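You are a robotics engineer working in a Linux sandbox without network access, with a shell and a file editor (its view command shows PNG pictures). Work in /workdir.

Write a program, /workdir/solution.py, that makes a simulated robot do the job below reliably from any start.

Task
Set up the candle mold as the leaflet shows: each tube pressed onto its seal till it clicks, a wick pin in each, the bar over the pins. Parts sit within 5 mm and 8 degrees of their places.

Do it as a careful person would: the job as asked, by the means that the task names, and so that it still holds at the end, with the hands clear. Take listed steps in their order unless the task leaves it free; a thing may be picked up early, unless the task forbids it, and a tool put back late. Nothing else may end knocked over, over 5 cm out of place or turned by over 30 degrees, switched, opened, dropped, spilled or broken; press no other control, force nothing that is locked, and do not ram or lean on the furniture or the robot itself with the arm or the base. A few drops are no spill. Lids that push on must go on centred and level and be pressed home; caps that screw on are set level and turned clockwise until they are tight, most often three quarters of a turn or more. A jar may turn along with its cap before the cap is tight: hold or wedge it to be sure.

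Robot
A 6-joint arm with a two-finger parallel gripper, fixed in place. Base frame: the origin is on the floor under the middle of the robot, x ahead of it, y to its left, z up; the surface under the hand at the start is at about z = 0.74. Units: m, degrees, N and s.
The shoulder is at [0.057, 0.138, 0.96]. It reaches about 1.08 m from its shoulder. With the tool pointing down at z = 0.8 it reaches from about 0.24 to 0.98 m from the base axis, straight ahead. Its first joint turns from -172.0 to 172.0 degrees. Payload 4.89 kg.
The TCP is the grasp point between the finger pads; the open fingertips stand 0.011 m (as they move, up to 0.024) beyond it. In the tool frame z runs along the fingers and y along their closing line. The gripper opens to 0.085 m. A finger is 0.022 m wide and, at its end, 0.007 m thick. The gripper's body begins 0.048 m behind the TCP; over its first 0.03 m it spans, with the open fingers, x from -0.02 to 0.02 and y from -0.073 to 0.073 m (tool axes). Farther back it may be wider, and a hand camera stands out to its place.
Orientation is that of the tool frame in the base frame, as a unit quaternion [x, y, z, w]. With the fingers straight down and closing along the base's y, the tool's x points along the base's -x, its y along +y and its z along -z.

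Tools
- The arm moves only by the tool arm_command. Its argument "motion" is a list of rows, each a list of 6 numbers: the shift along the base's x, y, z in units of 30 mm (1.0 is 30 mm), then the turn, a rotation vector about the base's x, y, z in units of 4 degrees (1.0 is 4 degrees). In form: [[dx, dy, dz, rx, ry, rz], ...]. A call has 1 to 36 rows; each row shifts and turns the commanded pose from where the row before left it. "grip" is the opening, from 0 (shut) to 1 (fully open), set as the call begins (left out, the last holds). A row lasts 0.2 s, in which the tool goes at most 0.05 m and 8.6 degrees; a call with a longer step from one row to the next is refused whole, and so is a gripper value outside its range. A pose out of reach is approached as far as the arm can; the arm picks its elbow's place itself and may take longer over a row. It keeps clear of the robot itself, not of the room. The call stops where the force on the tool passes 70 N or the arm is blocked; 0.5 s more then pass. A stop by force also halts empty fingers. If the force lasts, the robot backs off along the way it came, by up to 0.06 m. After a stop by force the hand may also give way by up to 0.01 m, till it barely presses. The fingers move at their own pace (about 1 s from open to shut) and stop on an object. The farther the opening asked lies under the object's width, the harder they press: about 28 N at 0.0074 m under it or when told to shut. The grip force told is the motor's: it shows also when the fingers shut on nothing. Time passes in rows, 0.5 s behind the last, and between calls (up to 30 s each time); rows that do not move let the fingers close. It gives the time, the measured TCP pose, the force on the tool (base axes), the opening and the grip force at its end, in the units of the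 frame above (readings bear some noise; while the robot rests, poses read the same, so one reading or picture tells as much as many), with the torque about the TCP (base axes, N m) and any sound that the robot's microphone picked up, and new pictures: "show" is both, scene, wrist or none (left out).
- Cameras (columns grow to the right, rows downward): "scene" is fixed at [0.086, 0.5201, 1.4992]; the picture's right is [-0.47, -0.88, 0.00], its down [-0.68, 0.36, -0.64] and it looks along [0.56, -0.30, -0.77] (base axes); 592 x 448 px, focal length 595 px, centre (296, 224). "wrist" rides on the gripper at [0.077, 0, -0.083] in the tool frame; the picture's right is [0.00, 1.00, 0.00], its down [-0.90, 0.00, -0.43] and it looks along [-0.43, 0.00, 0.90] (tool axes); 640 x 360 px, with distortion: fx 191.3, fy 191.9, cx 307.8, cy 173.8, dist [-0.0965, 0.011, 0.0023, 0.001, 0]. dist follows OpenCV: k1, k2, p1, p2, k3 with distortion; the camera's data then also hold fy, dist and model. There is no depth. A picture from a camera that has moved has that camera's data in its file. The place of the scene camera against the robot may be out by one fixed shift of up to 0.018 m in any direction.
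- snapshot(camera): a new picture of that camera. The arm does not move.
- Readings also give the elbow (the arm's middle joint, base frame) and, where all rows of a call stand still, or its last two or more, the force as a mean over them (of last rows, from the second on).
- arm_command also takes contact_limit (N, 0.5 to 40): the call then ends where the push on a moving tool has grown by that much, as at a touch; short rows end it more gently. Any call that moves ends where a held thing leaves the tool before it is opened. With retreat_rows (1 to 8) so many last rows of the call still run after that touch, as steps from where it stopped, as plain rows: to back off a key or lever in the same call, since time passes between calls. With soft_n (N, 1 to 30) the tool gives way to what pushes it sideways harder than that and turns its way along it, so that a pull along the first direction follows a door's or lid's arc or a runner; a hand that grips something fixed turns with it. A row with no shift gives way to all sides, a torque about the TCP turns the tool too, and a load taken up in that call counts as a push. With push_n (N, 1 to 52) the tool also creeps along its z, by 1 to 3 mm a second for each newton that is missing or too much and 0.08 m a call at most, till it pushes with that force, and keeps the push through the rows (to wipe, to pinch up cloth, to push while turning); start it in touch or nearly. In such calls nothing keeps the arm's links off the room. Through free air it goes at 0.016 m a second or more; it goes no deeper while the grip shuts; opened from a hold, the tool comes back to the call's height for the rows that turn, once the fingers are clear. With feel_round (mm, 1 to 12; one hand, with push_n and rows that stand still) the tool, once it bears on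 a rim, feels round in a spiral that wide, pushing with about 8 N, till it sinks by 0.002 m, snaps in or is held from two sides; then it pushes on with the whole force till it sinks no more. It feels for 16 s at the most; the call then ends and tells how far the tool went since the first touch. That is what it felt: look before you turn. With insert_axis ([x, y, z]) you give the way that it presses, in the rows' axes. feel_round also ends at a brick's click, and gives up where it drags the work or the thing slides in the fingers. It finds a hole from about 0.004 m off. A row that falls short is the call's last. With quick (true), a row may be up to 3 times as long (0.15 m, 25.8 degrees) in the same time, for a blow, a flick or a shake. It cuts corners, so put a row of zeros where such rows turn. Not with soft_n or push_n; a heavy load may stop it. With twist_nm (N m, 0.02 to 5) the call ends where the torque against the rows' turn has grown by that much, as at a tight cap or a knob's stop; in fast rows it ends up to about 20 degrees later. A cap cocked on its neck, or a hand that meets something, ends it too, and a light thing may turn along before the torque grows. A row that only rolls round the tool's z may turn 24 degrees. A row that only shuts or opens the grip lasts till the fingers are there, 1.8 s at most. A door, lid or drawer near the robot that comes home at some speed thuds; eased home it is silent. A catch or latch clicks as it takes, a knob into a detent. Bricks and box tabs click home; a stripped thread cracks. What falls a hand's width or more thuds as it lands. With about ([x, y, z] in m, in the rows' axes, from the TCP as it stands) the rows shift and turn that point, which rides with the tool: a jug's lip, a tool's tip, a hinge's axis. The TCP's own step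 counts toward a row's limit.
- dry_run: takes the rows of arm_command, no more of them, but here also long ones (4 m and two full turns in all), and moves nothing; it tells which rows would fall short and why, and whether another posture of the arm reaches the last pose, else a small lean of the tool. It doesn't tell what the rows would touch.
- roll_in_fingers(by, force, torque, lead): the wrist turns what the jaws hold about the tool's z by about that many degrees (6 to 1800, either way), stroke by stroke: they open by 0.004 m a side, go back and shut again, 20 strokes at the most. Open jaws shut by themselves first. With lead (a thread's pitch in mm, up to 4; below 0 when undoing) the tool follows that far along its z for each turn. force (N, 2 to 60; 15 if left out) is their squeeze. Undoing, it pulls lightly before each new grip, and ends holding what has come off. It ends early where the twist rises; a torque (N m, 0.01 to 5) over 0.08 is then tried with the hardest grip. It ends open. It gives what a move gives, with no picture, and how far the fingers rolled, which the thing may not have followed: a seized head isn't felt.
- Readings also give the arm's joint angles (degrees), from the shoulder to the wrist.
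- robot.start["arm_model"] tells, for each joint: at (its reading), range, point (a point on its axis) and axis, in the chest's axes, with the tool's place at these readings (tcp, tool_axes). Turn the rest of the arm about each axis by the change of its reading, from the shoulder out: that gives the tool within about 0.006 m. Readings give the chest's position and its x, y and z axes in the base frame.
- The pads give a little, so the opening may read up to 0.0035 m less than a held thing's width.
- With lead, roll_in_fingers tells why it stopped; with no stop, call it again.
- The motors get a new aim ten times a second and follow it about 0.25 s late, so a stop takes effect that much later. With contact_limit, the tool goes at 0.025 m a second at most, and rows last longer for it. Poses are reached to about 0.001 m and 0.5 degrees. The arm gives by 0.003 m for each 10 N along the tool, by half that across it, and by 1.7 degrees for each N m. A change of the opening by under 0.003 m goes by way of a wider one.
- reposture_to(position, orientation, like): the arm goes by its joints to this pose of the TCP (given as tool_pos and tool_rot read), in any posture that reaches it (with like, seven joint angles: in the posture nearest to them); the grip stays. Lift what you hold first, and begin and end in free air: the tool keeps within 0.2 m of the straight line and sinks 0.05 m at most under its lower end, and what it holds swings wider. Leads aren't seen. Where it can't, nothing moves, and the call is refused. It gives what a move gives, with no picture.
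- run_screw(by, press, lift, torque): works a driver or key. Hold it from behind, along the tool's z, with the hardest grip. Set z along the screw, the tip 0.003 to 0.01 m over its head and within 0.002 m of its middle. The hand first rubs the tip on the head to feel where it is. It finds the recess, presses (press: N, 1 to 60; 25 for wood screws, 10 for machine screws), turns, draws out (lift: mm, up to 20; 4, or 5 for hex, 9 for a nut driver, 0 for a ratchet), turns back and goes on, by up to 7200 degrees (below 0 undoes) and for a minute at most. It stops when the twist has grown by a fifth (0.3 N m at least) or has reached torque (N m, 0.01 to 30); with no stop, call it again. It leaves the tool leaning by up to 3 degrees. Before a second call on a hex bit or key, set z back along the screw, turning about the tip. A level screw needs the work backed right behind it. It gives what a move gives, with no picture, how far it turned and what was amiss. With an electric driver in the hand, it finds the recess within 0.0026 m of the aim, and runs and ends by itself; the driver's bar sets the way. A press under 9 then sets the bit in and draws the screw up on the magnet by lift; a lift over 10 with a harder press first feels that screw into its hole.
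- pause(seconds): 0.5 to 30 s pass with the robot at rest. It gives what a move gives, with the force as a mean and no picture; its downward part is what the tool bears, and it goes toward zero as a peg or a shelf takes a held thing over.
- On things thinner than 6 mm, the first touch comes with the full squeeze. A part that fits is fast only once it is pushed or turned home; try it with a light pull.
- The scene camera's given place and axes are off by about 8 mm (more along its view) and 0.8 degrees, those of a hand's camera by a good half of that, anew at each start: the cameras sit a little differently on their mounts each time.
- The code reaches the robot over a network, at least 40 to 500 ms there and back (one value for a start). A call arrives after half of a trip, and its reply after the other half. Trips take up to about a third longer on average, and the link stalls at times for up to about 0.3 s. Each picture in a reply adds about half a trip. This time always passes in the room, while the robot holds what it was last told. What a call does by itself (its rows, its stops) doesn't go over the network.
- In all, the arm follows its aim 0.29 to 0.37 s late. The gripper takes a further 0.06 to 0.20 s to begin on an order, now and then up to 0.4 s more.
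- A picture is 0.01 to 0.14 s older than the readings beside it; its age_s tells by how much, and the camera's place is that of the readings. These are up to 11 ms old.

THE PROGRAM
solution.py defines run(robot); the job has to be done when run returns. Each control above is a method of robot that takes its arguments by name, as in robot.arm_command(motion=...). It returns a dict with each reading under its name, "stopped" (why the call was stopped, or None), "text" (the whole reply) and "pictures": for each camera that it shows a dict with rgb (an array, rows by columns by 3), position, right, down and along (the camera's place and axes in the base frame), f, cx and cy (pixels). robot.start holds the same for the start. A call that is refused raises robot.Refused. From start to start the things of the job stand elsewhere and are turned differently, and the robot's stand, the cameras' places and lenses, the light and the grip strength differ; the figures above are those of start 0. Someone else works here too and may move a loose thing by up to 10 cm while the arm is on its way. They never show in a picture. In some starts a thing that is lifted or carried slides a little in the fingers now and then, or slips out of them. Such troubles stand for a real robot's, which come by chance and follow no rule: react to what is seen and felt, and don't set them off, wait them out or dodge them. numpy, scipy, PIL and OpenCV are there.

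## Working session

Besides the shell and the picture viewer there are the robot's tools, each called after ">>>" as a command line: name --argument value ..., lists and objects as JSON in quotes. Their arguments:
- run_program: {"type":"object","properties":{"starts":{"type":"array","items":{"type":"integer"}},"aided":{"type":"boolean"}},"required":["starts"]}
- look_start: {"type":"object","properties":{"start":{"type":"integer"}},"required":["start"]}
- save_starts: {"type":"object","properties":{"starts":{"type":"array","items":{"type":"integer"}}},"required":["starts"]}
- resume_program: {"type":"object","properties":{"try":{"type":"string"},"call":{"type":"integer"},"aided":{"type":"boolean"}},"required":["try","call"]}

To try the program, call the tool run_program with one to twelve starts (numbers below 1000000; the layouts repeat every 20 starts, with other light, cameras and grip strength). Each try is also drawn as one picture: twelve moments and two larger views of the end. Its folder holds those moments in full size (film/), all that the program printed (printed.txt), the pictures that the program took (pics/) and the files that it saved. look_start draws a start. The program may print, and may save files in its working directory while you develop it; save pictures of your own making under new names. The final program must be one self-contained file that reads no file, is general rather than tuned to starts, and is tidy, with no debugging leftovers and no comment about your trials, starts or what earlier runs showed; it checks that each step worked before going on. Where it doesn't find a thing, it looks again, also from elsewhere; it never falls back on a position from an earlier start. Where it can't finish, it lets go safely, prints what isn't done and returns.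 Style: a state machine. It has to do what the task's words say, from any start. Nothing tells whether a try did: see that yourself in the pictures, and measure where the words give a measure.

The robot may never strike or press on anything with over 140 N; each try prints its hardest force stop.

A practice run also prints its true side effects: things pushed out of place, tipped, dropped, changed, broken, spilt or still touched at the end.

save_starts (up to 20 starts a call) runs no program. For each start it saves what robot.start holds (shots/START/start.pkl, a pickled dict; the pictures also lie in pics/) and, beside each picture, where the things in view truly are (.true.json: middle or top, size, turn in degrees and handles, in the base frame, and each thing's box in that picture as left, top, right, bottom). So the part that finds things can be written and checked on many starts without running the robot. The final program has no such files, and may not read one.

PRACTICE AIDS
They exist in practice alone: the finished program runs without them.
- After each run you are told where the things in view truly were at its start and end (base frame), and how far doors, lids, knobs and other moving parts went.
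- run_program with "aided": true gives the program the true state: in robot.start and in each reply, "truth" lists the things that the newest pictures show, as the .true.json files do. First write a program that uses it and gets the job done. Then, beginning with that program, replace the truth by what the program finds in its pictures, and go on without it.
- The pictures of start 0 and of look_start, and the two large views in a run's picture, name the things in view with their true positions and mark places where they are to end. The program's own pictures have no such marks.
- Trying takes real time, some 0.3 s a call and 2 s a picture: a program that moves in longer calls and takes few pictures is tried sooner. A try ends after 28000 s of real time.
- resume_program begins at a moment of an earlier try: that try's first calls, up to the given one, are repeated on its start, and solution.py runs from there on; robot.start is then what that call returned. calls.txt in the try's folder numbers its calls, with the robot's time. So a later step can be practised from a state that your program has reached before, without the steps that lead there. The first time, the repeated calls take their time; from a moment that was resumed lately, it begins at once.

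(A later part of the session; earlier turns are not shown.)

```bash
cd /workdir && cat src/c_fallen.py src/d_space.py src/e_arm.py
```

```text
# ---------------------------------------------------------------- parts that have fallen

def likeness(kind, rgb):
    """How much each pixel has the colour of bare metal, brass or wood, from 0 to 1."""
    red, green, blue = np.moveaxis(rgb + 5, -1, 0)
    warmth, greenness = (red - blue) / (red + blue), 2 * green / (red + blue) - 1
    if kind in TUBES:
        neutral, mirroring = np.clip((0.15 - np.abs(greenness)) / 0.06, 0, 1), np.clip((165 - green) / 40, 0, 0.8)
        return np.maximum(neutral, mirroring) * (warmth > -0.075) * (warmth < 0.11)
    warm = np.clip((warmth - 0.1) / 0.1, 0, 1) * ~is_red(rgb)
    return warm * (warmth < 0.45) * (red > green) if kind is WICK_BAR else warm


def fallen_outline(kind):
    """The outline of a part in any pose: its silhouette, and what tells its ends or faces apart."""
    def tube(eye):
        sides = min(SIDES[SHAPES[TUBES.index(kind)]], 24)
        mixes = [(0.2, 0.2, 0.2), (-0.2, -0.2, -0.2), (0.9, -1.8, 0.9), (-0.9, 1.8, -0.9)]
        corners = polygon(sides, TUBE_WIDTH, 0)
        faces = facing(trace(corners, 1), eye) > 0
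        ridges = corners[faces != np.roll(faces, 1) if sides > 6 else faces | np.roll(faces, 1)]
        points = (ridges[:, None] + np.outer(np.arange(0.008, TUBE_HEIGHT, 0.006), UP)).reshape(-1, 3)
        edges = [Edge(points, np.tile(UP, (len(points), 1)), mixes, 5, inside=points + [1, 2, 0])]
        for width, z, end_on in ((FLANGE_OUTSIDE, 0, eye[2] < 0), (TUBE_WIDTH, TUBE_HEIGHT, eye[2] > TUBE_HEIGHT)):
            end = trace(polygon(sides, width, z), 0.005, mixes, 5)
            edges.append(end.only(end_on | (facing(end, eye) > 0)))
        crease = trace(polygon(sides, TUBE_WIDTH + 0.001, FLANGE_HEIGHT), 0.003, [(-0.3, -0.4, -0.3)], 4, 0.001)
        return [joined(edges), crease.only((facing(crease, eye) > 0.4) & (eye[2] > 0.005))]

    def pin(eye):
        foot = np.vstack([polygon(24, FOOT_WIDTH, z) for z in (0, FOOT_HEIGHT)])
        return [trace(silhouette(foot, eye), 0.004, [(0.8, 0.2, -1)], 7), pin_outline(eye)[1]]

    def bar(eye):
        box = np.vstack([rectangle(*BAR[:2], z) for z in (0, BAR[2])])
        holes = bar_outline(eye)[1]
        return [trace(silhouette(box, eye), 0.006, [(1, -0.6, -0.4)], 5), holes.only(unit(eye - holes.points)[:, 2] > 0.3)]
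    return pin if kind is PIN else bar if kind is WICK_BAR else tube


def fit_fallen(kind, pose, views):
    """Fits a part freely, from each of the poses that fill about the same space as this one."""
    middle, outline = make_pose(UP * kind.height / 2), fallen_outline(kind)
    if kind is WICK_BAR:
        turns = [turn([roll, 0, 0]) for roll in range(0, 360, 30)]
    else:
        turns = [turn([flip, 0, 0]) @ turn(UP * roll) for flip in ((0,) if kind is PIN else (0, 180))
                 for roll in np.arange(0, kind.period or 1, 15)]
    freedom = (0.006, 0.006, 0.006, 8, 8, 12 if kind.period else 0)
    guesses = [pose @ middle @ make_pose(np.zeros(3), rotation) @ inverse(middle) for rotation in turns]
    matches = [fit(outline, guess, views, freedom, (8, 5, 3, 2, 1.5), guess[:3, :3], (guess @ middle)[:3, 3])
               for guess in guesses]
    return max(matches, key=lambda match: match.closeness[0] + 0.4 * (match.closeness[1] - 0.45) * (match.seen[1] > 0))


def colour_votes(kind, views, points):
    """For each point, the share of the pictures in which it has the kind's colour."""
    votes, counts = np.zeros((2, len(points)))
    for view in views:
        pixels = view.project(points)
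        shown = view.shows(pixels) & (view.scale(points) > 350)
        column, row = np.round(pixels[shown]).astype(int).T
        votes[shown] += cv2.dilate(likeness(kind, view.rgb), np.ones((2, 2) if kind is PIN else (1, 1)))[row, column]
        counts += shown
    return votes / np.maximum(counts + 0.5, 3)


def probe_points(kind):
    """Points within a part, and points in the air around it, reckoned from its middle."""
    inner, outer = [], []
    for corners, height in kind.loops:
        ring = trace(corners, 0.02).points
        outward = unit(ring * [0.02 if kind is WICK_BAR else 1, 1, 0])
        for z in np.linspace(0.001, height - 0.001, int(height / 0.025) + 2):
            inner.append(ring - 0.002 * outward + UP * z)
            outer.append(ring + 0.012 * outward + UP * z)
    return np.vstack(inner) - UP * kind.height / 2, np.vstack(outer) - UP * kind.height / 2


def likely_poses(kind, views, frame, extent, known, count=4):
    """Poses in which a part fills space that has its colour in all pictures and that no known thing takes up."""
    cell, random = 0.004, np.random.default_rng(0)
    low, high = np.array([-extent[0], -extent[1], -0.006]), np.array([*extent, 0.2])
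    grid = np.stack(np.meshgrid(*(np.arange(a, b, cell) for a, b in zip(low, high)), indexing="ij"), -1)
    points = apply(frame, grid.reshape(-1, 3))
    votes = colour_votes(kind, views, points) * (grid[..., 2].ravel() > -0.004)
    filled = votes.copy()
    for prism in known:
        likely = np.flatnonzero(filled > 0.2)
        filled[likely[prism.distance(points[likely]) < 0.002]] = 0
    votes, filled = votes.reshape(grid.shape[:3]), filled.reshape(grid.shape[:3])
    inner, outer = probe_points(kind)

    def mean_at(volume, probes, centres, rotations):
        spots = probes @ rotations.as_matrix().transpose(0, 2, 1) + centres[:, None]
        return map_coordinates(volume, np.moveaxis((spots - low) / cell, -1, 0), order=1).mean(1)

    blobs = uniform_filter(filled, max(int(0.7 * kind.width / cell), 2), mode="constant")
    blobs -= 0.5 * uniform_filter(votes, 21) + grid[..., 2]
    offers = []
    while len(offers) < 2 * count and blobs.max() > 0.25:
        seed = grid[np.unravel_index(blobs.argmax(), blobs.shape)]
        rotations = Rotation.from_quat(random.normal(size=(6000, 4)))
        centres = seed - rotations.apply(inner[random.integers(len(inner), size=6000)] * random.random((6000, 1)) ** 0.3)
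        for spread in (1.0, 0.7, 0.5, 0.3, 0.2, 0.1):
            score = mean_at(filled, inner, centres, rotations) - 0.6 * mean_at(votes, outer, centres, rotations)
            best = np.repeat(np.argsort(-score)[:int(60 * spread)], 30)
            pose = make_pose(centres[best[0]], rotations[best[0]].as_matrix())
            centres = centres[best] + random.normal(0, 0.006 * spread, (len(best), 3))
            rotations = Rotation.from_rotvec(random.normal(0, 0.15 * spread, (len(best), 3))) * rotations[best]
        repeated = any(np.linalg.norm((other - pose)[:3, 3]) < 0.012 for _, other in offers)
        offers.append((score.max() - pose[2, 3] - repeated, pose))
        for spot in (seed, *apply(pose, inner)):
            near = np.round((spot - low) / cell).astype(int)
            blobs[tuple(slice(max(i - 5, 0), max(i + 6, 0)) for i in near)] = 0
    offers.sort(key=lambda offer: -offer[0])
    return [frame @ pose @ make_pose(-UP * kind.height / 2) for score, pose in offers[:count] if score > 0.1]


def is_sure_fallen(kind, match):
    """Whether the silhouette fits and the second edge shows. A bar on its edge hides its holes."""
    needed = 0.42 if match.found[1] > 0.3 else 0.6 if kind is WICK_BAR else 1
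    return match.seen[0] > 0.3 and match.closeness[0] > needed


def find_fallen(kinds, views, frame, extent, known):
    """The parts of these kinds that show in any pose, the best fitting first."""
    matches = [(kind, fit_fallen(kind, pose, views)) for kind in kinds
               for pose in likely_poses(kind, views, frame, extent, known)]
    parts = [Part(kind, match.pose, match.closeness[0], True) for kind, match in matches if is_sure_fallen(kind, match)]
    return sorted(parts, key=lambda part: -part.quality)


def find_perched(kinds, views, base):
    """The tubes that stand on the base or on another tube, straight or askew, the best fitting first."""
    mouth, parts = make_pose(UP * TUBE_HEIGHT), []
    for kind, z in itertools.product([kind for kind in kinds if kind in TUBES], (0.008, 0.017, PLATE[2] + TUBE_HEIGHT)):
        freedom = (0.005, 0.005, 0.005, 5, 5, 8 if kind.period else 0)
        for pose in likely_places(kind, views, shifted(base, UP * z), (0.17, 0.09), 4):
            for lean in (np.zeros(3), *polygon(4, 16, 0)):
                guess = pose @ mouth @ make_pose(np.zeros(3), turn(lean)) @ inverse(mouth)
                match = fit(kind.outline, guess, views, freedom, (6, 4, 2.5, 1.5), pivot=(pose @ mouth)[:3, 3])
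                if is_sure(kind, match) and match.closeness.mean() > 0.55:
                    parts.append(Part(kind, match.pose, match.closeness.mean(), True))
    return sorted(parts, key=lambda part: -part.quality)


# ---------------------------------------------------------------- room for the hand

class Prism:
    """An obstacle: a convex loop of corners, counter-clockwise in its frame, drawn up to a height."""

    def __init__(self, pose, corners, height):
        self.to_local = inverse(pose)
        self.low, self.high = corners[0, 2], corners[0, 2] + height
        sides = np.roll(corners, -1, 0) - corners
        self.normals = unit(sides[:, 1::-1] * [1, -1])
        self.offsets = (self.normals * corners[:, :2]).sum(1)
        self.corners = apply(pose, np.vstack([corners, corners + UP * height]))

    def distance(self, points):
        local = apply(self.to_local, points)
        across = (local[:, :2] @ self.normals.T - self.offsets).max(1)
        along = np.maximum(self.low - local[:, 2], local[:, 2] - self.high)
        return np.hypot(np.maximum(across, 0), np.maximum(along, 0)) + np.minimum(np.maximum(across, along), 0)


def slab(top):
    """Everything below a height."""
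    return Prism(np.eye(4), rectangle(6, 6, 0), top)


def leaflet_prism(pose, left, right):
    """The leaflet's wedge, drawn out between two places along its lower edge."""
    _, depth, height = LEAFLET
    profile = np.array([[-0.005, 0, 0], [depth, 0, 0], [depth, height + 0.004, 0], [LEAFLET_LEAN - 0.005, height + 0.004, 0]])
    return Prism(pose @ make_pose([left, 0, 0], np.roll(np.eye(3), 1, 0)), profile, right - left)


def prisms_of(part):
    return [Prism(part.pose, corners, height) for corners, height in part.kind.loops]


def spheres_of(kind, hold):
    """Spheres in the tool frame that fill a held part."""
    cell = 0.009
    centres = []
    for corners, height in kind.loops:
        ring = trace(corners * max(1 - cell / np.linalg.norm(corners[:, 1], np.inf) / 2, 0.1), cell).points
        centres += [ring + UP * z for z in np.linspace(cell / 2, max(height - cell / 2, cell / 2), int(height / 0.015) + 1)]
        centres.append(ring / 2 + UP * cell / 2)
    centres = apply(hold, np.vstack(centres))
    return np.c_[centres, np.full(len(centres), 0.6 * cell)]


def glide(start, end, spin=None, stride=0.03, swivel=6.0):
    """The poses of a straight move that eases in and out. spin: its whole turn about the vertical."""
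    spin = wrap(yaw_of(end) - yaw_of(start)) if spin is None else spin
    shift, lean = end[:3, 3] - start[:3, 3], turn_between(start, upright(np.zeros(3), -spin) @ end)
    length = max(np.linalg.norm(shift) / stride, (abs(spin) + np.linalg.norm(lean)) / swivel)
    count = int(length) + 3 if length > 0.3 else 1
    speeds = np.minimum(np.minimum(np.arange(count) + 1, count - np.arange(count)), 3)
    return [make_pose(start[:3, 3] + t * shift, turn(UP * spin * t) @ turn(lean * t) @ start[:3, :3])
            for t in np.cumsum(speeds) / speeds.sum()]


def level_ways(start, end, hubs):
    """Ways as lists of poses: straight, or up, across, perhaps by way of a hub, and down."""
    yield [start, end]
    for z in np.arange(max(start[2, 3], end[2, 3]), 1.2, 0.015):
        first, last = at_height(start, z), at_height(end, z)
        yield [start, first, last, end]
        for over in (np.r_[hub[:2], z] for hub in hubs):
            yield [start, first, make_pose(over, start[:3, :3]), make_pose(over, end[:3, :3]), last, end]


def slanting_ways(start, end, count=150):
    """Ways for the edge of the arm's reach: a short lift at each end, and a random pose between them."""
    random = np.random.default_rng(0)
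    for _ in range(count):
        near = (start, end)[random.integers(2)]
        between = shifted(near, random.uniform((-0.2, -0.2, 0), (0.2, 0.2, 0.25)))
        first, last = (shifted(pose, UP * random.uniform(0, 0.1)) for pose in (start, end))
        yield [start, first, between, last, end]


class Space:
    """Tells how much room the arm and the hand, with what it carries, have among obstacles."""
    AMPLE = 0.03

    def __init__(self, kinematics, obstacles, opening, load=np.zeros((0, 4))):
        self.kinematics, self.obstacles = kinematics, obstacles
        self.spheres = np.vstack([hand_spheres(opening), load])

    def room(self, poses):
        """The least gap at each tool pose, up to AMPLE; -1 where the pose is out of reach."""
        poses = np.asarray(poses).reshape(-1, 4, 4)
        reached, _, _, links = self.kinematics.solve(poses)
        centres = self.spheres[:, :3] @ poses[:, :3, :3].transpose(0, 2, 1) + poses[:, None, :3, 3]
        centres = np.concatenate([centres, links[..., :3]], 1)
        radii = np.broadcast_to(np.r_[self.spheres[:, 3], links[0, :, 3]], centres.shape[:2])
        gaps = np.full(radii.shape, self.AMPLE)
        lows, highs = (centres + sign * (radii[..., None] + self.AMPLE) for sign in (-1, 1))
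        for obstacle in self.obstacles:
            near = ((lows < obstacle.corners.max(0)) & (highs > obstacle.corners.min(0))).all(-1)
            gaps[near] = np.minimum(gaps[near], obstacle.distance(centres[near]) - radii[near])
        return np.where(reached, gaps.min(1), -1)

    def lowest(self, poses):
        """The height of the hand's lowest point at a tool pose, or at each of several."""
        return (poses[..., 2, :3] @ self.spheres[:, :3].T - self.spheres[:, 3]).min(-1) + poses[..., 2, 3]

    def spin(self, start, end):
        """The turn about the vertical between two poses that keeps the last joint within its range."""
        _, swing, roll, _ = self.kinematics.solve([start, end])
        by_joints = np.diff(swing - roll)[0]
        return by_joints + wrap(yaw_of(end) - yaw_of(start) - by_joints)

    def passes(self, start, end, margin):
        """Whether a straight move keeps the margin. Going up or down it may be as tight as at its lower end."""
        room = self.room([start, *glide(start, end, self.spin(start, end), stride=0.012, swivel=5)])
        if apart(start, end) < 0.004 and np.linalg.norm(turn_between(start, end)) < 3:
            margin = min(margin, room[0 if start[2, 3] < end[2, 3] else -1] - 0.003)
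        return room.min() >= max(margin, -0.5)

    def route(self, start, end, hubs=(), stride=0.03):
        """The poses of a short way with room to spare, or None."""
        ways = [way for family in (level_ways(start, end, hubs), slanting_ways(start, end))
                for way in sorted(family, key=lambda way: np.linalg.norm(np.diff(way, axis=0)[:, :3, 3], axis=1).sum())]
        for margin, way in itertools.product((0.016, 0.009, 0.004), ways):
            legs = [(a, b) for a, b in zip(way, way[1:]) if not np.allclose(a, b)]
            if all(self.passes(a, b, margin) for a, b in sorted(legs, key=lambda leg: -apart(*leg))):
                return [pose for a, b in legs for pose in glide(a, b, self.spin(a, b), stride)] + [end]
        return None


# ---------------------------------------------------------------- the robot

class Arm:
    """Sends the tool through lists of poses and keeps the newest readings."""
    ROWS = 36

    def __init__(self, robot):
        self.robot, self.reply = robot, robot.start
        self.aim = self.pose
        self.correction = np.zeros(6)
        self.sounds = []

    @property
    def pose(self):
        return make_pose(self.reply["tool_pos"], Rotation.from_quat(self.reply["tool_rot"]).as_matrix())

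    @property
    def opening(self):
        return float(np.clip(self.reply["grip_width"], 0, FULL_OPENING))

    @property
    def clicks(self):
        """How many seals have been heard to take a tube, less those heard to pop loose."""
        return len(self.sounds) - 2 * self.sounds.count("pop")

    def follow(self, poses, **options):
        """Goes through the poses, one a row, and tells whether it got to the last unhindered."""
        for first in range(0, len(poses), self.ROWS):
            chunk = poses[first:first + self.ROWS]
            rows = [np.r_[(b[:3, 3] - a[:3, 3]) / 0.03, turn_between(a, b) / 4].tolist()
                    for a, b in zip([self.aim, *chunk], chunk)]
            self.reply = self.robot.arm_command(motion=rows, **options)
            self.sounds += re.findall("snap|click|pop", str(self.reply.get("heard")))
            self.aim = self.pose if self.reply["stopped"] else chunk[-1]
            if self.reply["stopped"]:
                return False
        return True

    def shift(self, shift, stride=0.012, **options):
        return self.follow(glide(self.aim, shifted(self.aim, shift), stride=stride), **options)

    def settle(self, goal, tolerance=0.0006):
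        """Takes out what the tool is off a pose nearby. The joints stick a little, so it goes by part of the error."""
        shift, lean = goal[:3, 3] - self.aim[:3, 3], turn_between(self.aim, goal)
        if (np.linalg.norm(shift) > 0.0003 or np.linalg.norm(lean) > 0.2) and not self.creep(goal):
            return False
        for _ in range(6):
            shift, lean = goal[:3, 3] - self.pose[:3, 3], turn_between(self.pose, goal)
            if np.linalg.norm(shift * [1, 1, 0.4]) < tolerance and np.linalg.norm(lean) < 0.5:
                break
            if not self.follow(glide(self.aim, make_pose(self.aim[:3, 3] + 0.6 * shift, turn(lean / 2) @ self.aim[:3, :3]))):
                return False
        self.aim = goal
        return True

    def creep(self, goal, force=5):
        """Goes slowly toward a pose, and tells whether it got there without a touch."""
        return self.follow(glide(self.aim, goal, stride=0.005, swivel=3), contact_limit=force)

    def sink(self, z):
        """Goes gently down toward a height, and tells whether it came to rest on something: twice at one place."""
        for _ in range(5):
            before = self.pose[2, 3]
            if self.creep(at_height(self.aim, z), 2.5):
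                return False
            if before - self.pose[2, 3] < 0.002:
                break
        return True

    def bear(self, force, shift=np.zeros(3), **options):
        """Bears with this force on what lies just ahead of the fingertips, then moves slowly along it."""
        self.follow([self.aim] * 8 + glide(self.aim, shifted(self.aim, shift), stride=0.002), push_n=force, **options)
        self.aim = self.pose

    def grip(self, opening):
        self.follow([self.aim], grip=opening / FULL_OPENING)

    def look(self):
        """A new picture of the hand camera, with the arm at rest."""
        self.follow([self.aim], show="wrist")
        return View(self.reply["pictures"]["wrist"], self.correction, self.pose, self.opening)
```

```bash
cd /workdir && sed -n 1,345p src/f_job.py
```

```text
# ---------------------------------------------------------------- the job

WORK_AREA, FALL_AREA, FAR_EDGE = (0.46, 0.34), (0.39, 0.36), 0.29
FINGER_PLAY = 0.018
SLIDE_ALLOWANCE = 0.02
DRAG_LENGTHS, DRAG_FORCE = (0.025, 0.05), 5
RIM_OPENING, RIM_FORCES = 0.030, (8, 10, 12, 16)
TRIES = 8
SEARCH_ROUNDS = 5


class State(enum.Enum):
    FIND_BASE = enum.auto()
    CALIBRATE = enum.auto()
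    CHOOSE = enum.auto()
    SEARCH = enum.auto()
    APPROACH = enum.auto()
    GRIP = enum.auto()
    CARRY = enum.auto()
    SEAT = enum.auto()
    PUT_DOWN = enum.auto()
    RELEASE = enum.auto()
    DRAG = enum.auto()
    PRESS = enum.auto()
    RECOVER = enum.auto()
    INSPECT = enum.auto()
    GIVE_UP = enum.auto()
    END = enum.auto()


@dataclass(eq=False)
class Step(Part):
    """A part in the place where it is to go. lead_in: how far above that it is clear of what it goes on or in.

    stage: 0 for tubes, 1 for pins, 2 for the bar, None for a rest on the table.
    """
    words: str = ""
    stage: int = None
    lead_in: float = 0.0
    done: bool = False
    tries: int = 0


def grip_over(point, depth, width, yaw, pitch):
    """The tool pose whose fingertips reach this deep past a point when shut to this width."""
    fingers = tool_pose(np.zeros(3), yaw, pitch)[:3, :3]
    return make_pose(point - fingers[:, 2] * (finger_reach(width) - depth), fingers)


def tips_on(point, opening, yaw, pitch):
    """The tool pose that has the lowest edge of its fingertips level with a point, and centred on it."""
    tool = grip_over(point, 0, opening, yaw, pitch)
    return shifted(tool, tool[:3, 0] * FINGER_WIDTH / 2 * np.sign(pitch))


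def grips_for(part):
    """Tool poses in a part's frame that grip it, each with a cost: from its top, or if it lies, from its side."""
    kind = part.kind
    for pitch in (0, 12, -12, 24, -24, 36, -36):
        if kind is not WICK_BAR:
            yield abs(pitch) / 24, tool_pose(UP * (kind.height - (0.005 if kind is PIN else 0.010)), 0, pitch)
        elif pitch > -30:
            height = 0.003 + 0.011 * abs(np.sin(np.radians(pitch)))
            for along in (0, 0.04, -0.04, 0.085, -0.085):
                yield abs(pitch) / 12 + abs(along) / 0.04, grip_over([along, 0, height], 0, kind.width, 0, pitch)
    if part.fallen and kind is not WICK_BAR:
        depths = (0.008, 0.004, 0.002) if kind is PIN else (0.012, 0.008, 0.004)
        yaws = (0, 30) if kind.period == 60 else (0,)
        for pitch, share, depth, yaw in itertools.product((45, 57, 70, 90, 115, -45, -70, -90, -115), (0.35, 0.55, 0.78),
                                                          depths, yaws):
            cost = 2 + abs(pitch - 57) / 30 + 3 * abs(share - 0.45) + depths.index(depth) + yaw / 30
            yield cost, grip_over(UP * share * kind.height, depth, kind.width, yaw, pitch)


def touches_for(part, direction):
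    """Tool poses with the shut fingertips on top of a lying part, to draw it this way, each with a cost.

    The bar is hooked behind its middle; if it stands on its edge, it is pressed ahead of that, which lays it down.
    """
    top = part.middle + UP * min(part.kind.width, part.kind.height) / 2
    spots, pitches = [top], (0, 15, -15, 30, -30)
    if part.kind is WICK_BAR:
        leads, pitches = (0.005,) if abs(tilt_of(part.pose) - 90) < 15 else (-0.008, 0), pitches[1:]
        spots = [top + lead * direction + along * SEAL_PITCH * part.pose[:3, 0]
                 for lead in leads for along in (0, 0.5, -0.5)]
    for (rank, spot), yaw, pitch in itertools.product(enumerate(spots), range(0, 360, 15), pitches):
        tool = tips_on(spot, 0, yaw, pitch)
        yield rank + abs(pitch) / 30 + 3 * abs(tool[:3, 1] @ direction), tool


def crowding(room):
    return np.where(room > 0.002, (np.maximum(0.022 - room, 0) / 0.006) ** 2, np.inf)


class Job:
    """The state machine. Each state is a method that returns the next state."""

    def __init__(self, robot):
        self.robot, self.arm, self.kinematics = robot, Arm(robot), Kinematics(robot.start)
        self.base, self.views = None, []
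        self.fixed, self.hubs = [slab(TABLE_Z + LEAFLET[2])], []
        self.steps, self.loose = [], []
        self.step = self.part = self.hold = self.goal = self.last_seen = self.doubted = None
        self.carrying = False
        self.searches = self.setbacks = self.presses = self.sounds_before = 0

    def run(self):
        state = State.FIND_BASE
        while state is not State.END:
            try:
                state = getattr(self, state.name.lower())()
            except self.robot.Refused as refusal:
                self.setbacks += 1
                print(f"The robot refused a call: {refusal}")
                state = State.END if state is State.GIVE_UP else State.RECOVER if self.steps else State.GIVE_UP

    # ------------------------------------------------------------ moving and looking

    def known(self):
        return self.loose + [step for step in self.steps if step.done]

    def obstacles(self, without=()):
        return self.fixed + [prism for part in self.known() if part not in without for prism in prisms_of(part)]

    def airspace(self):
        """The room for the empty, open hand above all parts, wherever they may have been moved or have fallen."""
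        perched = [Prism(self.base, rectangle(*PLATE[:2], 0), PLATE[2] + TUBE_HEIGHT + PIN_HEIGHT)] if self.missing() else []
        return Space(self.kinematics, self.obstacles() + perched + [slab(TABLE_Z + PIN_HEIGHT)], FULL_OPENING)

    def fly(self, goal):
        way = self.airspace().route(self.arm.aim, goal, self.hubs)
        return way is not None and self.arm.follow(way, grip=1.0)

    def backed_off(self, tool, space, room):
        """The nearest pose on the way out from a tool pose that has this much room, else the roomiest."""
        poses = [shifted(tool, way_out(tool) * length) for length in np.arange(0, 0.25, 0.004)]
        return poses[np.minimum(space.room(poses), room).argmax()]

    def above(self, tool, height, opening):
        """The nearest pose on the way out from a tool pose with the whole hand above a height."""
        return self.backed_off(tool, Space(self.kinematics, [slab(height)], opening), 0)

    def hover_over(self, tool):
        return self.backed_off(tool, self.airspace(), 0.022)

    def come_down(self, tool, opening, part):
        """Sets the fingers, and goes toward a tool pose till they are just above a part."""
        self.arm.grip(opening)
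        over = self.above(tool, max(prism.corners[:, 2].max() for prism in prisms_of(part)) + 0.01, opening)
        return self.arm.follow(glide(self.arm.aim, over, stride=0.015)) and self.arm.settle(over, 0.001)

    def rise(self):
        """Draws the hand back till it is higher than the finished mold."""
        top = self.above(self.arm.aim, self.base[2, 3] + PLATE[2] + SEAL_HEIGHT + PIN_HEIGHT + 0.018, self.arm.opening)
        for _ in range(2):
            if self.arm.follow(glide(self.arm.aim, top, stride=0.015)):
                break

    def look_at(self, point, height, yaw, pitch=0.0):
        """A picture of a point from about this height above it, as a list that is empty where there is no way."""
        rotation = tool_pose(np.zeros(3), yaw, pitch)[:3, :3]
        sight = rotation @ [-0.2, 0, 1]
        best = point + sight * height / sight[2] - rotation @ CAMERA_IN_TOOL
        shifts = np.arange(-0.24, 0.25, 0.04)
        offers = sorted(itertools.product(shifts, shifts, (0, 0.03, 0.06, 0.12), (0, -25, 25)),
                        key=lambda offer: np.linalg.norm(np.multiply(offer, (1, 1, 2, 0.002))))
        space = self.airspace()
        poses = (tool_pose(best + offer[:3], yaw + offer[3], pitch) for offer in offers)
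        for pose in itertools.islice((pose for pose in poses if space.room(pose)[0] > 0.025), 3):
            if self.fly(pose):
                return [self.arm.look()]
        return []

    def bearing(self, point):
        """The tool's yaw over a point that leaves the last joint in the middle of its range."""
        return self.kinematics.solve(tool_pose(point, 0))[1][0]

    def look_round(self, point, sides=((-125, 0), (-75, 20), (-25, -20), (25, 20), (75, -20), (125, 0))):
        """Close pictures of a point from several sides, each given as the tool's turn and pitch."""
        return [view for about, pitch in sides for view in self.look_at(point, 0.25, self.bearing(point) + about, pitch)]

    def overview(self, places, height, about=0.0):
        """Pictures of places in the base's frame, with their long side along the base."""
        yaw = self.bearing(self.base[:3, 3])
        yaw += wrap(yaw_of(self.base) + 90 - yaw, 180) + about
        return [view for x, y in places for view in self.look_at(apply(self.base, [x, y, 0]), height, yaw)]

    # ------------------------------------------------------------ what is where

    def mark_leaflet(self, slack):
        """Takes the leaflet, the base, and the leaflet's row outside the work area as the fixed obstacles."""
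        leaflet = find_leaflet(self.views, self.base)
        if leaflet is None:
            leaflet, slack = self.base @ upright([0, 0.12, 0]), 0.1
        half, row = LEAFLET[0] / 2 + slack, self.base @ upright([0, 0.15, 0])
        self.fixed = [leaflet_prism(leaflet, -half, half), leaflet_prism(row, -1, -0.48), leaflet_prism(row, 0.48, 1),
                      Prism(self.base, rectangle(PLATE[0] + 0.04, PLATE[1], 0), PLATE[2]),
                      Prism(self.base, rectangle(2 * SEAL_PITCH + SEAL_WIDTH, SEAL_WIDTH, PLATE[2]), SEAL_HEIGHT)]
        self.hubs = [apply(self.base, [x, -0.12, 0]) for x in (0, -0.15, 0.15)]

    def may_stand(self, pose):
        """Whether a loose part can stand here: off the base and the leaflet, and not at the table's far edge."""
        return ((inverse(self.base) @ pose)[1, 3] < FAR_EDGE
                and all(prism.distance(apply(pose, [UP * 0.005]))[0] > 0.004 for prism in self.fixed))

    def due(self):
        """The steps of the first stage that is not finished."""
        waiting = [step for step in self.steps if not step.done]
        return [step for step in waiting if step.stage == waiting[0].stage]

    def seated(self):
        return [step for step in self.steps if step.stage == 0 and step.done]

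    def popped(self):
        """Whether, by the sounds, a tube that was pressed home has come loose."""
        return self.arm.clicks < len(self.seated())

    def missing(self):
        """The kinds of which more are needed than are known to lie about."""
        needed = collections.Counter(step.kind for step in self.steps if not step.done)
        return list(needed - collections.Counter(part.kind for part in self.loose))

    def forget(self, parts):
        self.loose = [part for part in self.loose if part not in parts]

    def notice(self, views, centre, extent):
        """Finds the standing parts around a centre and brings the list of loose parts up to date. Gives those seen."""
        kinds = {step.kind: None for step in self.steps if not step.done}
        frame = make_pose([*centre[:2], self.base[2, 3]], self.base[:3, :3])
        seen = find_standing(kinds, views, frame, extent, self.may_stand)
        self.forget([old for old in self.loose for part in seen if apart(old.pose, part.pose) < 0.02
                     and old.kind is not part.kind and old.kind in TUBES and part.kind in TUBES])
        unseen = list(self.loose)
        for part in sorted(seen, key=lambda part: min([apart(part.pose, old.pose) for old in self.loose], default=0)):
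            alike = [old for old in unseen if old.kind is part.kind]
            old = min(alike, key=lambda old: apart(old.pose, part.pose), default=None)
            wanted = part.kind in self.missing()
            if old is not None and (not wanted or apart(old.pose, part.pose) < 0.03):
                old.pose, old.fallen = part.pose, False
                unseen.remove(old)
            elif wanted:
                self.loose.append(part)
        return [part for part in self.loose if part not in unseen]

    def is_in_place(self, step, views):
        """Whether the pictures show the step's part within 4 mm and 4 degrees of its place."""
        outline = pin_top_outline if step.kind is PIN else step.kind.outline
        match = fit(outline, step.pose, views, (0.002, 0.002, 0, 0, 0, 4 if step.kind.period else 0), (4, 2.5, 1.5))
        return (match.seen[0] > 0.3 and match.found[0] > 0.5 and apart(match.pose, step.pose) < 0.004
                and np.linalg.norm(turn_between(match.pose, step.pose)) < 4)

    def unknown(self, parts):
        return [part for part in parts if all(np.linalg.norm(part.middle - old.middle) > 0.015 for old in self.known())]

    def notice_perched(self):
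        """Finds a missing tube that stands on the base, and tells whether there was one."""
        parts = self.unknown(find_perched(self.missing(), self.views, self.base))
        self.loose += parts[:1]
        return bool(parts)

    def measure_all_round(self, part):
        """Measures a part that may lie in any way from close by on all sides, and tells whether that worked."""
        views = self.look_round(part.middle)
        match = fit_fallen(part.kind, part.pose, views) if len(views) > 2 else None
        sure = match is not None and is_sure_fallen(part.kind, match)
        if sure:
            part.pose, part.fallen = match.pose, True
        return sure

    def notice_fallen(self):
        """Finds a missing part in any pose, and tells whether there was one."""
        for part in self.unknown(find_fallen(self.missing(), self.views, self.base, FALL_AREA, self.obstacles()))[:2]:
            if self.measure_all_round(part):
                if tilt_of(part.pose) < 2.5 and part.pose[2, 3] < self.base[2, 3] + 0.003:
                    part = Part(part.kind, at_height(upright(part.pose[:3, 3], yaw_of(part.pose)), self.base[2, 3]))
                self.loose.append(part)
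                return True
        return False

    def rests_for(self, part):
        """A bare place on the table near a part, well away from all else: to stand on, and to lie on as it does now."""
        obstacles = self.obstacles([part])
        rim = trace(part.kind.loops[0][0], 0.01).points

        def cost(pose):
            gap = min(prism.distance(apply(pose, rim + UP * 0.012)).min() for prism in obstacles)
            pixels = [(view, view.project(apply(pose, rim * 1.3))) for view in self.views]
            bare = np.concatenate([is_table(view.colours(p))[view.shows(p)] for view, p in pixels] + [[False]]).mean()
            return apart(pose, part.pose) + 8 * max(0.1 - gap, 0) + 2 * (1 - bare)
        places = itertools.product(np.arange(-0.24, 0.25, 0.04), np.arange(-0.3, -0.09, 0.04))
        standing = min((self.base @ upright([x, y, 0]) for x, y in places), key=cost)
        underside = np.r_[part.middle[:2], min(prism.corners[:, 2].min() for prism in prisms_of(part))]
        lying = shifted(part.pose, standing[:3, 3] - underside)
        return [Step(part.kind, pose, words=f"the {part.kind.name} on the table") for pose in (standing, lying)]

    # ------------------------------------------------------------ planning

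    def best_turn(self, pose, period, grip, space, rise):
        """Of the tool poses that grip a part at this pose alike, the cost and pose of the roomiest to come down to."""
        tools = np.array([pose @ upright(np.zeros(3), angle) @ grip for angle in np.arange(0, 360, period or 15)])
        tools = tools[(space.lowest(tools) > self.base[2, 3] + 0.0015) & (tools[:, 2, 2] < -0.25)]
        if not len(tools):
            return np.inf, pose @ grip
        room = np.min([space.room([shifted(tool, way_out(tool) * length) for tool in tools])
                       for length in np.arange(0, rise + 0.02, 0.02)], 0)
        roll, roll_now = self.kinematics.solve(tools)[2], self.kinematics.solve(self.arm.aim)[2]
        costs = crowding(room) + np.abs(roll - roll_now) / 400
        return costs.min(), tools[costs.argmin()]

    def pick_turn(self, part, grip):
        space = Space(self.kinematics, self.obstacles([part]), part.kind.width + FINGER_PLAY)
        rise = self.base[2, 3] + PIN_HEIGHT + 0.035 - (part.pose @ grip)[2, 3]
        return self.best_turn(part.pose, part.kind.period, grip, space, max(rise, 0.02))

    def place_turn(self, part, step, grip):
        tubes = [other for other in self.steps if other.stage == 0 and step.stage in (1, 2)]
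        space = Space(self.kinematics, self.obstacles([part, *tubes]), part.kind.width + FINGER_PLAY)
        any_turn = step.stage is None and part.kind is not WICK_BAR
        return self.best_turn(step.pose, 0 if any_turn else part.kind.period, grip, space, step.lead_in + 0.02)

    def plan(self, part, step):
        """The cost and the tool pose of the best grip for taking a part to a step's place."""
        best = np.inf, None
        for cost, grip in sorted(grips_for(part), key=lambda offer: offer[0]):
            if cost < best[0]:
                at_part, tool = self.pick_turn(part, grip)
                if cost + at_part < best[0]:
                    best = min(best, (cost + at_part + self.place_turn(part, step, grip)[0], tool), key=lambda b: b[0])
        return best

    def uses(self, parts):
        """Pairs of one of these parts and a due step that it can serve. The pins go in one after the other."""
        due = self.due()
        return [(part, step) for step in (due[:1] if due[0].kind is PIN else due) for part in parts
                if part.kind is step.kind and step.tries < TRIES]

    def take_up(self, offers):
        """Of pairs of a part and a step, takes up the easiest, and tells whether any can be done."""
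        costs = [(self.plan(part, step)[0] + step.tries, part, step) for part, step in offers]
        cost, part, step = min(costs, key=lambda offer: offer[0], default=(np.inf, None, None))
        if cost < np.inf:
            self.part, self.step = part, step
            step.tries += 1
```

```bash
cd /workdir && sed -n 346,700p src/f_job.py; cat dev/trace.py
```

```text
        return cost < np.inf

    def clear_away(self, parts):
        """Takes up the first of these parts that can be moved to a rest, and tells whether there is one."""
        moving = any(self.take_up([(part, rest)]) for part in parts for rest in self.rests_for(part))
        self.setbacks += moving
        return moving

    def plan_drag(self, part):
        """The tool pose with the shut fingertips on a lying part, or None, and the shift that frees the part best."""
        obstacles, body = self.obstacles([part]), spheres_of(part.kind, part.pose)[:, :3]
        lengthwise = part.pose[:3, 0 if part.kind is WICK_BAR else 2]

        def worth(shift):
            gaps = [min(prism.distance(body + share * shift).min() for prism in obstacles) for share in (0.2, 0.5, 1)]
            return np.minimum(gaps, 0.04).sum() + 0.2 * np.linalg.norm(np.cross(shift, lengthwise))
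        shift = max(np.vstack([polygon(24, 2 * length, 0) for length in DRAG_LENGTHS]), key=worth)
        space, way = Space(self.kinematics, obstacles, 0), (shift, *np.outer(np.arange(0, 0.13, 0.02), UP))
        offers = [(cost + crowding(space.room([shifted(tool, step) for step in way]).min()) / 4, tool)
                  for cost, tool in touches_for(part, unit(shift))]
        cost, tool = min(offers, key=lambda offer: offer[0])
        return tool if cost < np.inf else None, shift

    def plan_press(self, step):
        """The tool pose with both fingertips on the rim of a tube in its place, or None."""
        space = Space(self.kinematics, self.obstacles([step]), RIM_OPENING)
        for pitch in (0, 15, -15, 30, -30):
            tips = tips_on(UP * TUBE_HEIGHT, RIM_OPENING, 0, pitch)
            cost, tool = self.best_turn(step.pose, step.kind.period, tips, space, 0.06)
            if cost < np.inf:
                return tool
        return None

    # ------------------------------------------------------------ the part in the hand

    def still_there(self):
        """Measures the standing part anew, and tells whether it is where it was. One picture is too little if it lies."""
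        if self.part.fallen:
            return True
        match = fit_standing(self.part.kind, self.part.pose, [self.arm.look()])
        sure = is_as_expected(match) and apart(match.pose, self.part.pose) < 0.005
        self.part.pose = match.pose if sure else self.part.pose
        return sure

    def holding(self):
        width, opening = self.part.kind.width, self.arm.opening
        return self.carrying and 0.5 * width < opening < 1.2 * width + 0.001

    def measure_hold(self):
        """Looks where the part sits in the fingers, and tells whether that could be seen."""
        hold = fit_held(self.part.kind, self.hold, self.arm.look()) if self.holding() else None
        self.hold = self.hold if hold is None else hold
        return hold is not None and self.holding()

    def bring_over(self, step):
        """Takes the part to a little above a step's place, by a way that has room for it even if it slides."""
        cost, tool = self.place_turn(self.part, step, inverse(self.hold))
        self.goal = tool @ self.hold
        obstacles = self.obstacles([self.part]) + [slab(self.base[2, 3])]
        sagged = inverse(self.arm.aim) @ shifted(self.arm.aim @ self.hold, -UP * SLIDE_ALLOWANCE)
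        for holds in ([self.hold, sagged], [self.hold]) if cost < np.inf else ():
            load = np.vstack([spheres_of(self.part.kind, hold) for hold in holds])
            space = Space(self.kinematics, obstacles, self.part.kind.width, load)
            way = space.route(self.arm.aim, shifted(tool, UP * (step.lead_in + 0.03)), self.hubs, 0.025)
            if way is not None:
                return self.arm.follow(way) and self.holding()
        return False

    def line_up(self, height, offset=np.zeros(3)):
        """Sets the held part this high above its goal."""
        return self.arm.settle(shifted(self.goal, UP * height + offset) @ inverse(self.hold))

    def height_left(self):
        return (self.arm.pose @ self.hold)[2, 3] - self.goal[2, 3]

    def lower(self, height):
        """Lowers the part toward this height above its goal, and tells whether it met something on the way."""
        return self.arm.sink(self.arm.aim[2, 3] + height - self.height_left())

    def clicked(self):
        """Whether a seal has clicked under the tube last gripped, and has not popped loose again."""
        return len(self.arm.sounds) > self.sounds_before and self.arm.sounds[-1] != "pop"

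    def press_on(self):
        """Presses a tube down till it clicks."""
        self.sounds_before = len(self.arm.sounds)
        for force in (12, 28):
            if not self.clicked() and self.holding():
                self.arm.creep(shifted(self.arm.aim, -UP * (self.height_left() + 0.012)), force)
        return self.clicked()

    def slide_home(self, offset):
        """Lowers a pin into its tube, or the bar onto the pins, till it rests. It may have slid in the fingers."""
        for height in (self.step.lead_in - 0.012, 0.005):
            if self.lower(height):
                break
            self.line_up(height, offset)
        else:
            self.lower(-0.012)
        return self.height_left() < self.step.lead_in - 0.024

    # ------------------------------------------------------------ states

    def find_base(self):
        """Gets the base into the hand camera's picture, from above everything on the table."""
        hint = find_base(View(self.robot.start["pictures"]["scene"]))
        self.arm.shift(UP * max(TABLE_Z + LEAFLET[2] + 0.045 - self.arm.pose[2, 3], 0))
        points = [] if hint is None else [hint[:3, 3]]
        points += [turn(UP * angle) @ [0.65, 0, TABLE_Z] for angle in (0, 30, 60, 90, -30, -60, -90)]
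        for point in points:
            for view in self.look_at(point, 0.40, self.bearing(point)):
                self.base = find_base(view)
                if self.base is not None:
                    self.views = [view]
                    return State.CALIBRATE
        return self.fail("the mold's base was not found")

    def calibrate(self):
        """Fits the base and the hand camera's true place to pictures from all round, then finds the parts in them."""
        self.views += self.overview([(-0.2, -0.03), (0.2, -0.03)], 0.40)
        self.mark_leaflet(0.06)
        self.views += self.look_round(self.base[:3, 3])
        match = fit(base_outline, self.base, self.views, (0.02, 0.02, 0.01, 0, 0, 5), (14, 10, 6, 4, 2, 1.5, 1.5),
                    camera_freedom=(0.006, 0.006, 0.006, 0.5, 0.5, 0.5))
        if match.found[:3].min() < 0.8 or len(self.views) < 6:
            self.setbacks += 1
            return State.FIND_BASE if self.setbacks < 3 else self.fail("the base's pictures do not agree")
        self.base, self.arm.correction, self.last_seen = match.pose, match.correction, match.pose[:3, 3]
        self.mark_leaflet(0.004)
        seals = [self.base @ upright(seal_offset(shape) + UP * PLATE[2]) for shape in SHAPES]
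        for tube, seal in zip(TUBES, seals):
            self.steps.append(Step(tube, seal, words=f"the {tube.name} on its seal", stage=0, lead_in=SEAL_HEIGHT))
        for tube, seal in zip(TUBES, seals):
            self.steps.append(Step(PIN, shifted(seal, UP * SEAL_HEIGHT), words=f"a wick pin in the {tube.name}",
                                   stage=1, lead_in=TUBE_HEIGHT - SEAL_HEIGHT))
        self.steps.append(Step(WICK_BAR, shifted(seals[1], UP * TUBE_HEIGHT), words="the bar over the pins",
                               stage=2, lead_in=SEAL_HEIGHT + PIN_HEIGHT - TUBE_HEIGHT))
        self.notice(self.views, self.base[:3, 3], WORK_AREA)
        return State.CHOOSE

    def choose(self):
        """Takes up the due step whose part is easiest to get at; else frees a fallen or hemmed-in part."""
        due = self.due()
        fallen = [part for part in self.loose if part.fallen]
        standing = [part for part in self.loose if not part.fallen]
        if self.setbacks > 4 * TRIES or due and all(step.tries >= TRIES for step in due):
            return self.fail("too many tries have failed")
        if self.missing() and self.searches < SEARCH_ROUNDS:
            return State.SEARCH
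        if self.popped() and self.presses < len(RIM_FORCES) and not fallen:
            return State.PRESS
        if not due:
            return State.INSPECT
        needed = [part for part in self.loose if part.kind in [step.kind for step in due]]
        gaps = {part: min([apart(part.pose, other.pose) for other in needed], default=1) for part in standing}
        hindering = sorted((part for part in standing if gaps[part] < 0.13), key=gaps.get)
        if (self.take_up(self.uses([part for part in fallen if tilt_of(part.pose) < 20])) or self.clear_away(fallen)
                or self.take_up(self.uses(standing)) or self.clear_away(hindering)):
            return State.APPROACH
        for self.part in needed:
            if (self.part.fallen or self.part.kind is WICK_BAR) and self.plan_drag(self.part)[0] is not None:
                return State.DRAG
        if self.searches >= 2 * SEARCH_ROUNDS:
            return self.fail("no part for the next step was found that the hand can take")
        return State.SEARCH

    def search(self):
        """Looks for the parts again, each time from elsewhere: standing, in their places already, or fallen.

        A part that turns up where a close picture did not show it standing may lean, and is measured all round.
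        """
        rounds = (lambda: self.overview([(-0.2, -0.03), (0, -0.03), (0.2, -0.03)], 0.33),
                  lambda: self.look_round(self.last_seen),
                  lambda: self.overview([(0.25, 0.08), (0.2, -0.18), (-0.2, -0.18), (-0.25, 0.08)], 0.28, 180),
                  lambda: self.overview([(-0.3, 0), (-0.1, 0.06), (0.1, 0.06), (0.3, 0), (0, -0.22)], 0.26, 90),
                  lambda: self.look_round(self.base[:3, 3]))
        number = self.searches % SEARCH_ROUNDS
        self.searches += 1
        views = rounds[number]()
        self.views = self.views + views if number else views
        if views:
            self.notice(views, self.base[:3, 3], WORK_AREA)
        for step in self.due() if number and views else ():
            if step.kind in self.missing() and (step.stage or step is self.step and self.clicked()):
                step.done = self.is_in_place(step, views)
        while number and self.missing() and (self.notice_perched() or self.notice_fallen()):
            continue
        for part in self.loose:
            if self.doubted is not None and not part.fallen and apart(part.pose, self.doubted) < 0.01:
                self.doubted = None
                self.measure_all_round(part)
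        return State.CHOOSE

    def approach(self):
        """Comes over the part and makes sure that it and its neighbours still stand where they were seen."""
        confirmed = False
        for _ in range(5):
            tool = self.plan(self.part, self.step)[1]
            if tool is None:
                break
            hover = self.hover_over(tool)
            if confirmed and apart(hover, self.arm.aim) < 0.008 and np.linalg.norm(turn_between(hover, self.arm.aim)) < 8:
                self.hold = inverse(tool) @ self.part.pose
                return State.GRIP
            if not self.fly(hover):
                return State.RECOVER
            self.last_seen = self.part.pose[:3, 3]
            confirmed = self.part.fallen or self.part in self.notice([self.arm.look()], self.last_seen, (0.2, 0.2))
            if not confirmed:
                self.forget([self.part])
                self.searches, self.doubted = 0, self.part.pose
                break
        return State.CHOOSE

    def grip(self):
        """Comes down round the part, looking at it on the way, shuts the fingers and lifts it a little."""
        arm, part, grip = self.arm, self.part, inverse(self.hold)
        if not (self.come_down(part.pose @ grip, part.kind.width + FINGER_PLAY, part)
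                and all(self.still_there() and move(part.pose @ grip) for move in (arm.creep, arm.settle))):
            self.doubted = part.pose
            return State.RECOVER
        arm.grip(0)
        self.carrying, self.searches, self.sounds_before = True, 0, len(arm.sounds)
        if not self.holding():
            return State.RECOVER
        self.still_there()
        self.hold = between_pads(part.kind, inverse(arm.pose) @ part.pose)
        if not (arm.shift(UP * 0.012, stride=0.006) and self.holding()):
            return State.RECOVER
        return State.PUT_DOWN if self.step.stage is None else State.CARRY

    def carry(self):
        """Looks how the part sits in the fingers and takes it over its place."""
        return State.SEAT if self.measure_hold() and self.bring_over(self.step) else State.RECOVER

    def seat(self):
        """Lines the part up by sight and sets it in by touch; where it lands too high, lifts it and tries beside."""
        lead_in = self.step.lead_in
        for attempt in range(6):
            offset = turn(UP * 90 * attempt) @ self.base[:3, 0] * (0.0015 if attempt > 1 else 0)
            for height in (lead_in + 0.016, lead_in + 0.005):
                if not self.measure_hold() or tilt_of(self.arm.pose @ self.hold) > 15:
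                    return State.RECOVER
                self.line_up(height, offset)
            seated = self.press_on() if self.step.stage == 0 else self.slide_home(offset)
            if not self.holding():
                break
            if seated:
                return State.RELEASE
            self.arm.shift(UP * (lead_in + 0.025 - self.height_left()))
        return State.RECOVER

    def put_down(self):
        """Sets the part on a bare place of the table; with no way there, lowers it where it is till it rests."""
        self.part.pose = self.arm.pose @ self.hold
        rests = [self.step] if self.step.stage is None else []
        for self.step in rests + self.rests_for(self.part):
            if not self.holding() or self.bring_over(self.step):
                break
        if self.holding():
            self.arm.sink(self.base[2, 3])
        return State.RELEASE if self.holding() else State.RECOVER

    def release(self):
        """Lets go, rises, and checks in a picture that the part is in its place."""
        self.let_go()
        if self.step.stage is not None:
            self.step.done = self.is_in_place(self.step, [self.arm.look()])
        return State.CHOOSE

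    def let_go(self):
        """Opens the fingers a little, rises, and no longer counts on where the part is."""
        if self.carrying:
            self.arm.grip(min(max(self.part.kind.width, self.arm.opening) + FINGER_PLAY, FULL_OPENING))
            self.last_seen = np.r_[self.arm.pose[:2, 3], self.base[2, 3]]
        self.carrying, self.searches = False, 0
        self.rise()
        self.forget([self.part])

    def drag(self):
        """Draws a lying part that the hand cannot get round into the open, with the shut fingertips on top of it."""
        tool, shift = self.plan_drag(self.part)
        self.last_seen = self.part.middle + shift
        if self.fly(self.hover_over(tool)) and self.come_down(tool, 0, self.part) and self.arm.sink(tool[2, 3] - 0.009):
            self.arm.bear(DRAG_FORCE, shift)
        return State.RECOVER

    def press(self):
        """Presses on the tubes' rims, the nearest first, till the loose one clicks; one that is off is set anew."""
        for step in sorted(self.seated(), key=lambda step: np.linalg.norm(step.pose[:3, 3] - self.last_seen)):
            tool = self.plan_press(step)
            if not self.popped() or tool is None or not self.fly(self.hover_over(tool)):
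                continue
            if self.steps[-1].done or self.is_in_place(step, [self.arm.look()]):
                if self.come_down(tool, RIM_OPENING, step):
                    self.arm.bear(RIM_FORCES[self.presses], soft_n=2)
                self.rise()
            else:
                self.searches, self.last_seen = 0, step.pose[:3, 3]
                for other in self.steps:
                    other.done = other.done and apart(other.pose, step.pose) > 0.01
        self.presses = self.presses + 1 if self.popped() else 0
        return State.CHOOSE

    def recover(self):
        """After a miss or a loss: sets down what the hand still holds, and has everything looked for anew."""
        self.setbacks += 1
        if self.part is not None and self.holding():
            return State.PUT_DOWN if self.setbacks <= 5 * TRIES else self.fail("the part cannot be set down")
        if self.part is not None:
            self.let_go()
        self.loose = []
        return State.CHOOSE

    def inspect(self):
        """Checks the finished mold from two sides, and leaves the hand well above it."""
        middle = self.steps[-1].pose[:3, 3]
        views = self.look_round(middle, ((-40, 0), (40, 0)))
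        for step in self.steps:
            if step.stage > 0 and views and not any(self.is_in_place(step, [view]) for view in views):
                step.done = False
        if not self.steps[-1].done:
            self.setbacks += 1
            return State.CHOOSE
        if self.popped():
            print("Not done: a tube has popped off its seal and was not heard to click again.")
        return self.fail("the last pictures do not show every pin") if self.due() else State.END

    def fail(self, reason):
        print(f"Stopped: {reason}.")
        return State.GIVE_UP

    def give_up(self):
        """Tells what is not done and leaves the hand empty and clear."""
        print("Not done:", "; ".join(step.words for step in self.steps if not step.done) or "the whole job")
        if self.part is not None and self.holding():
            self.arm.sink(self.base[2, 3])
            self.let_go()
        return State.END


def run(robot):
    Job(robot).run()


import pickle as _pickle, time as _time, traceback as _tb
np.set_printoptions(suppress=True, linewidth=200, precision=1)
_LOG = open('log.txt', 'w'); _PICS = []; _J = []
def log(*a): print(*a, file=_LOG, flush=True)
def _ps(p): return '%s y%.1f t%.1f' % (p[:3, 3] * 1000, yaw_of(p), tilt_of(p))
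def _fmt(x):
    if isinstance(x, np.ndarray) and x.shape == (4, 4): return _ps(x)
    if isinstance(x, np.ndarray) and x.shape == (3,): return str(x * 1000)
    if isinstance(x, Match): return '%s seen %s found %s' % (_ps(x.pose), (x.seen * 100).round(), (x.found * 100).round())
    if isinstance(x, Kind): return x.name
    if isinstance(x, Part): return x.kind.name + ' ' + _ps(x.pose)
    if isinstance(x, (list, tuple)): return '[' + ', '.join(map(_fmt, x)) + ']'
    if isinstance(x, View): return 'V'
    if isinstance(x, float): return '%.4f' % x
    return str(x)
def _wrap(cls, name, before=False):
    f = getattr(cls, name)
    def g(self, *a, **k):
        if before:
            j = self; log('== %s t=%s cpu=%.0f' % (name, j.arm.reply['clock'], _time.process_time()), j.step.words if j.step else '', '' if name not in ('inspect', 'press', 'give_up') else 'CLICKS %d' % j.arm.clicks)
        r = f(self, *a, **k)
        if not before: log('   %s -> %s' % (name, _fmt(r)))
        return r
    setattr(cls, name, g)
for _s in State:
    if _s is not State.END: _wrap(Job, _s.name.lower(), True)
for _n in ('notice', 'plan', 'is_in_place', 'rests_for', 'bring_over', 'notice_fallen', 'notice_perched', 'plan_drag', 'plan_press', 'measure_all_round'): _wrap(Job, _n)
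_follow = Arm.follow; _N = [0]
def follow(self, poses, **o):
    r = _follow(self, poses, **o); l = self.reply; _N[0] += (len(poses) + 35) // 36
    if len(poses) > 2 or not r or set(o) - {'show'} or l.get('heard'):
        log('     #%d' % _N[0], len(poses), o, (self.pose[:3, 3] * 1000), 'err', (self.pose - poses[-1])[:3, 3] * 1000, 'F', l['ft_force'], 'g', l['grip_width'], l.get('heard') or '', l['stopped'] or '')
    if l.get('pictures'):
        j = _J[0]
        _PICS.append(dict(reply={a: b for a, b in l.items() if a not in ('scene', 'wrist')}, call=_N[0], correction=self.correction, hold=j.hold, base=j.base, part=j.part and (j.part.kind.name, j.part.pose), where=[f.name for f in _tb.extract_stack()[-7:-2] if f.name not in 'g run']))
        log('     pic %d #%d' % (len(_PICS) - 1, _N[0]))
        if 'truth' in l and j.part and j.hold is not None:
            T = [t for t in l['truth'] if t['name'].replace(' mold', '') == j.part.kind.name]
            t = min(T, key=lambda t: np.linalg.norm(t['centre'] - self.pose[:3, 3]), default=None)
            if t: log('       true', t['centre'], t['yaw'], t['tilt'], 'in tool', apply(inverse(self.pose), t['centre']) * 1000)
    return r
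Arm.follow = follow
_fh = fit_held
def fit_held(kind, hold, view):
    r = _fh(kind, hold, view); c = UP * kind.height / 2
    log('   held', apply(hold, c) * 1000, '->', None if r is None else (apply(r, c) * 1000, turn_between(hold, r)), _fmt(_last[0]).split('seen')[1]); return r
_sure = is_as_expected; _last = [None]
def is_as_expected(match):
    _last[0] = match
    if _tb.extract_stack()[-2].name in ('still_there',): log('   fit', _fmt(match))
    return _sure(match)
_fit = fit
def fit(*a, **k):
    m = _fit(*a, **k)
    if _tb.extract_stack()[-2].name == 'is_in_place': log('   in place', _fmt(m), (m.pose - a[1])[:2, 3] * 1000)
    return m
_sf = is_sure_fallen
def is_sure_fallen(k, m):
    if m.closeness[0] > .3: log('   fallen', _fmt(m), (m.closeness * 100).round())
    return _sf(k, m)
def run(robot):
    j = Job(robot); _J.append(j)
    try: j.run()
    finally: _pickle.dump(_PICS, open('pics.pkl', 'wb'))
```

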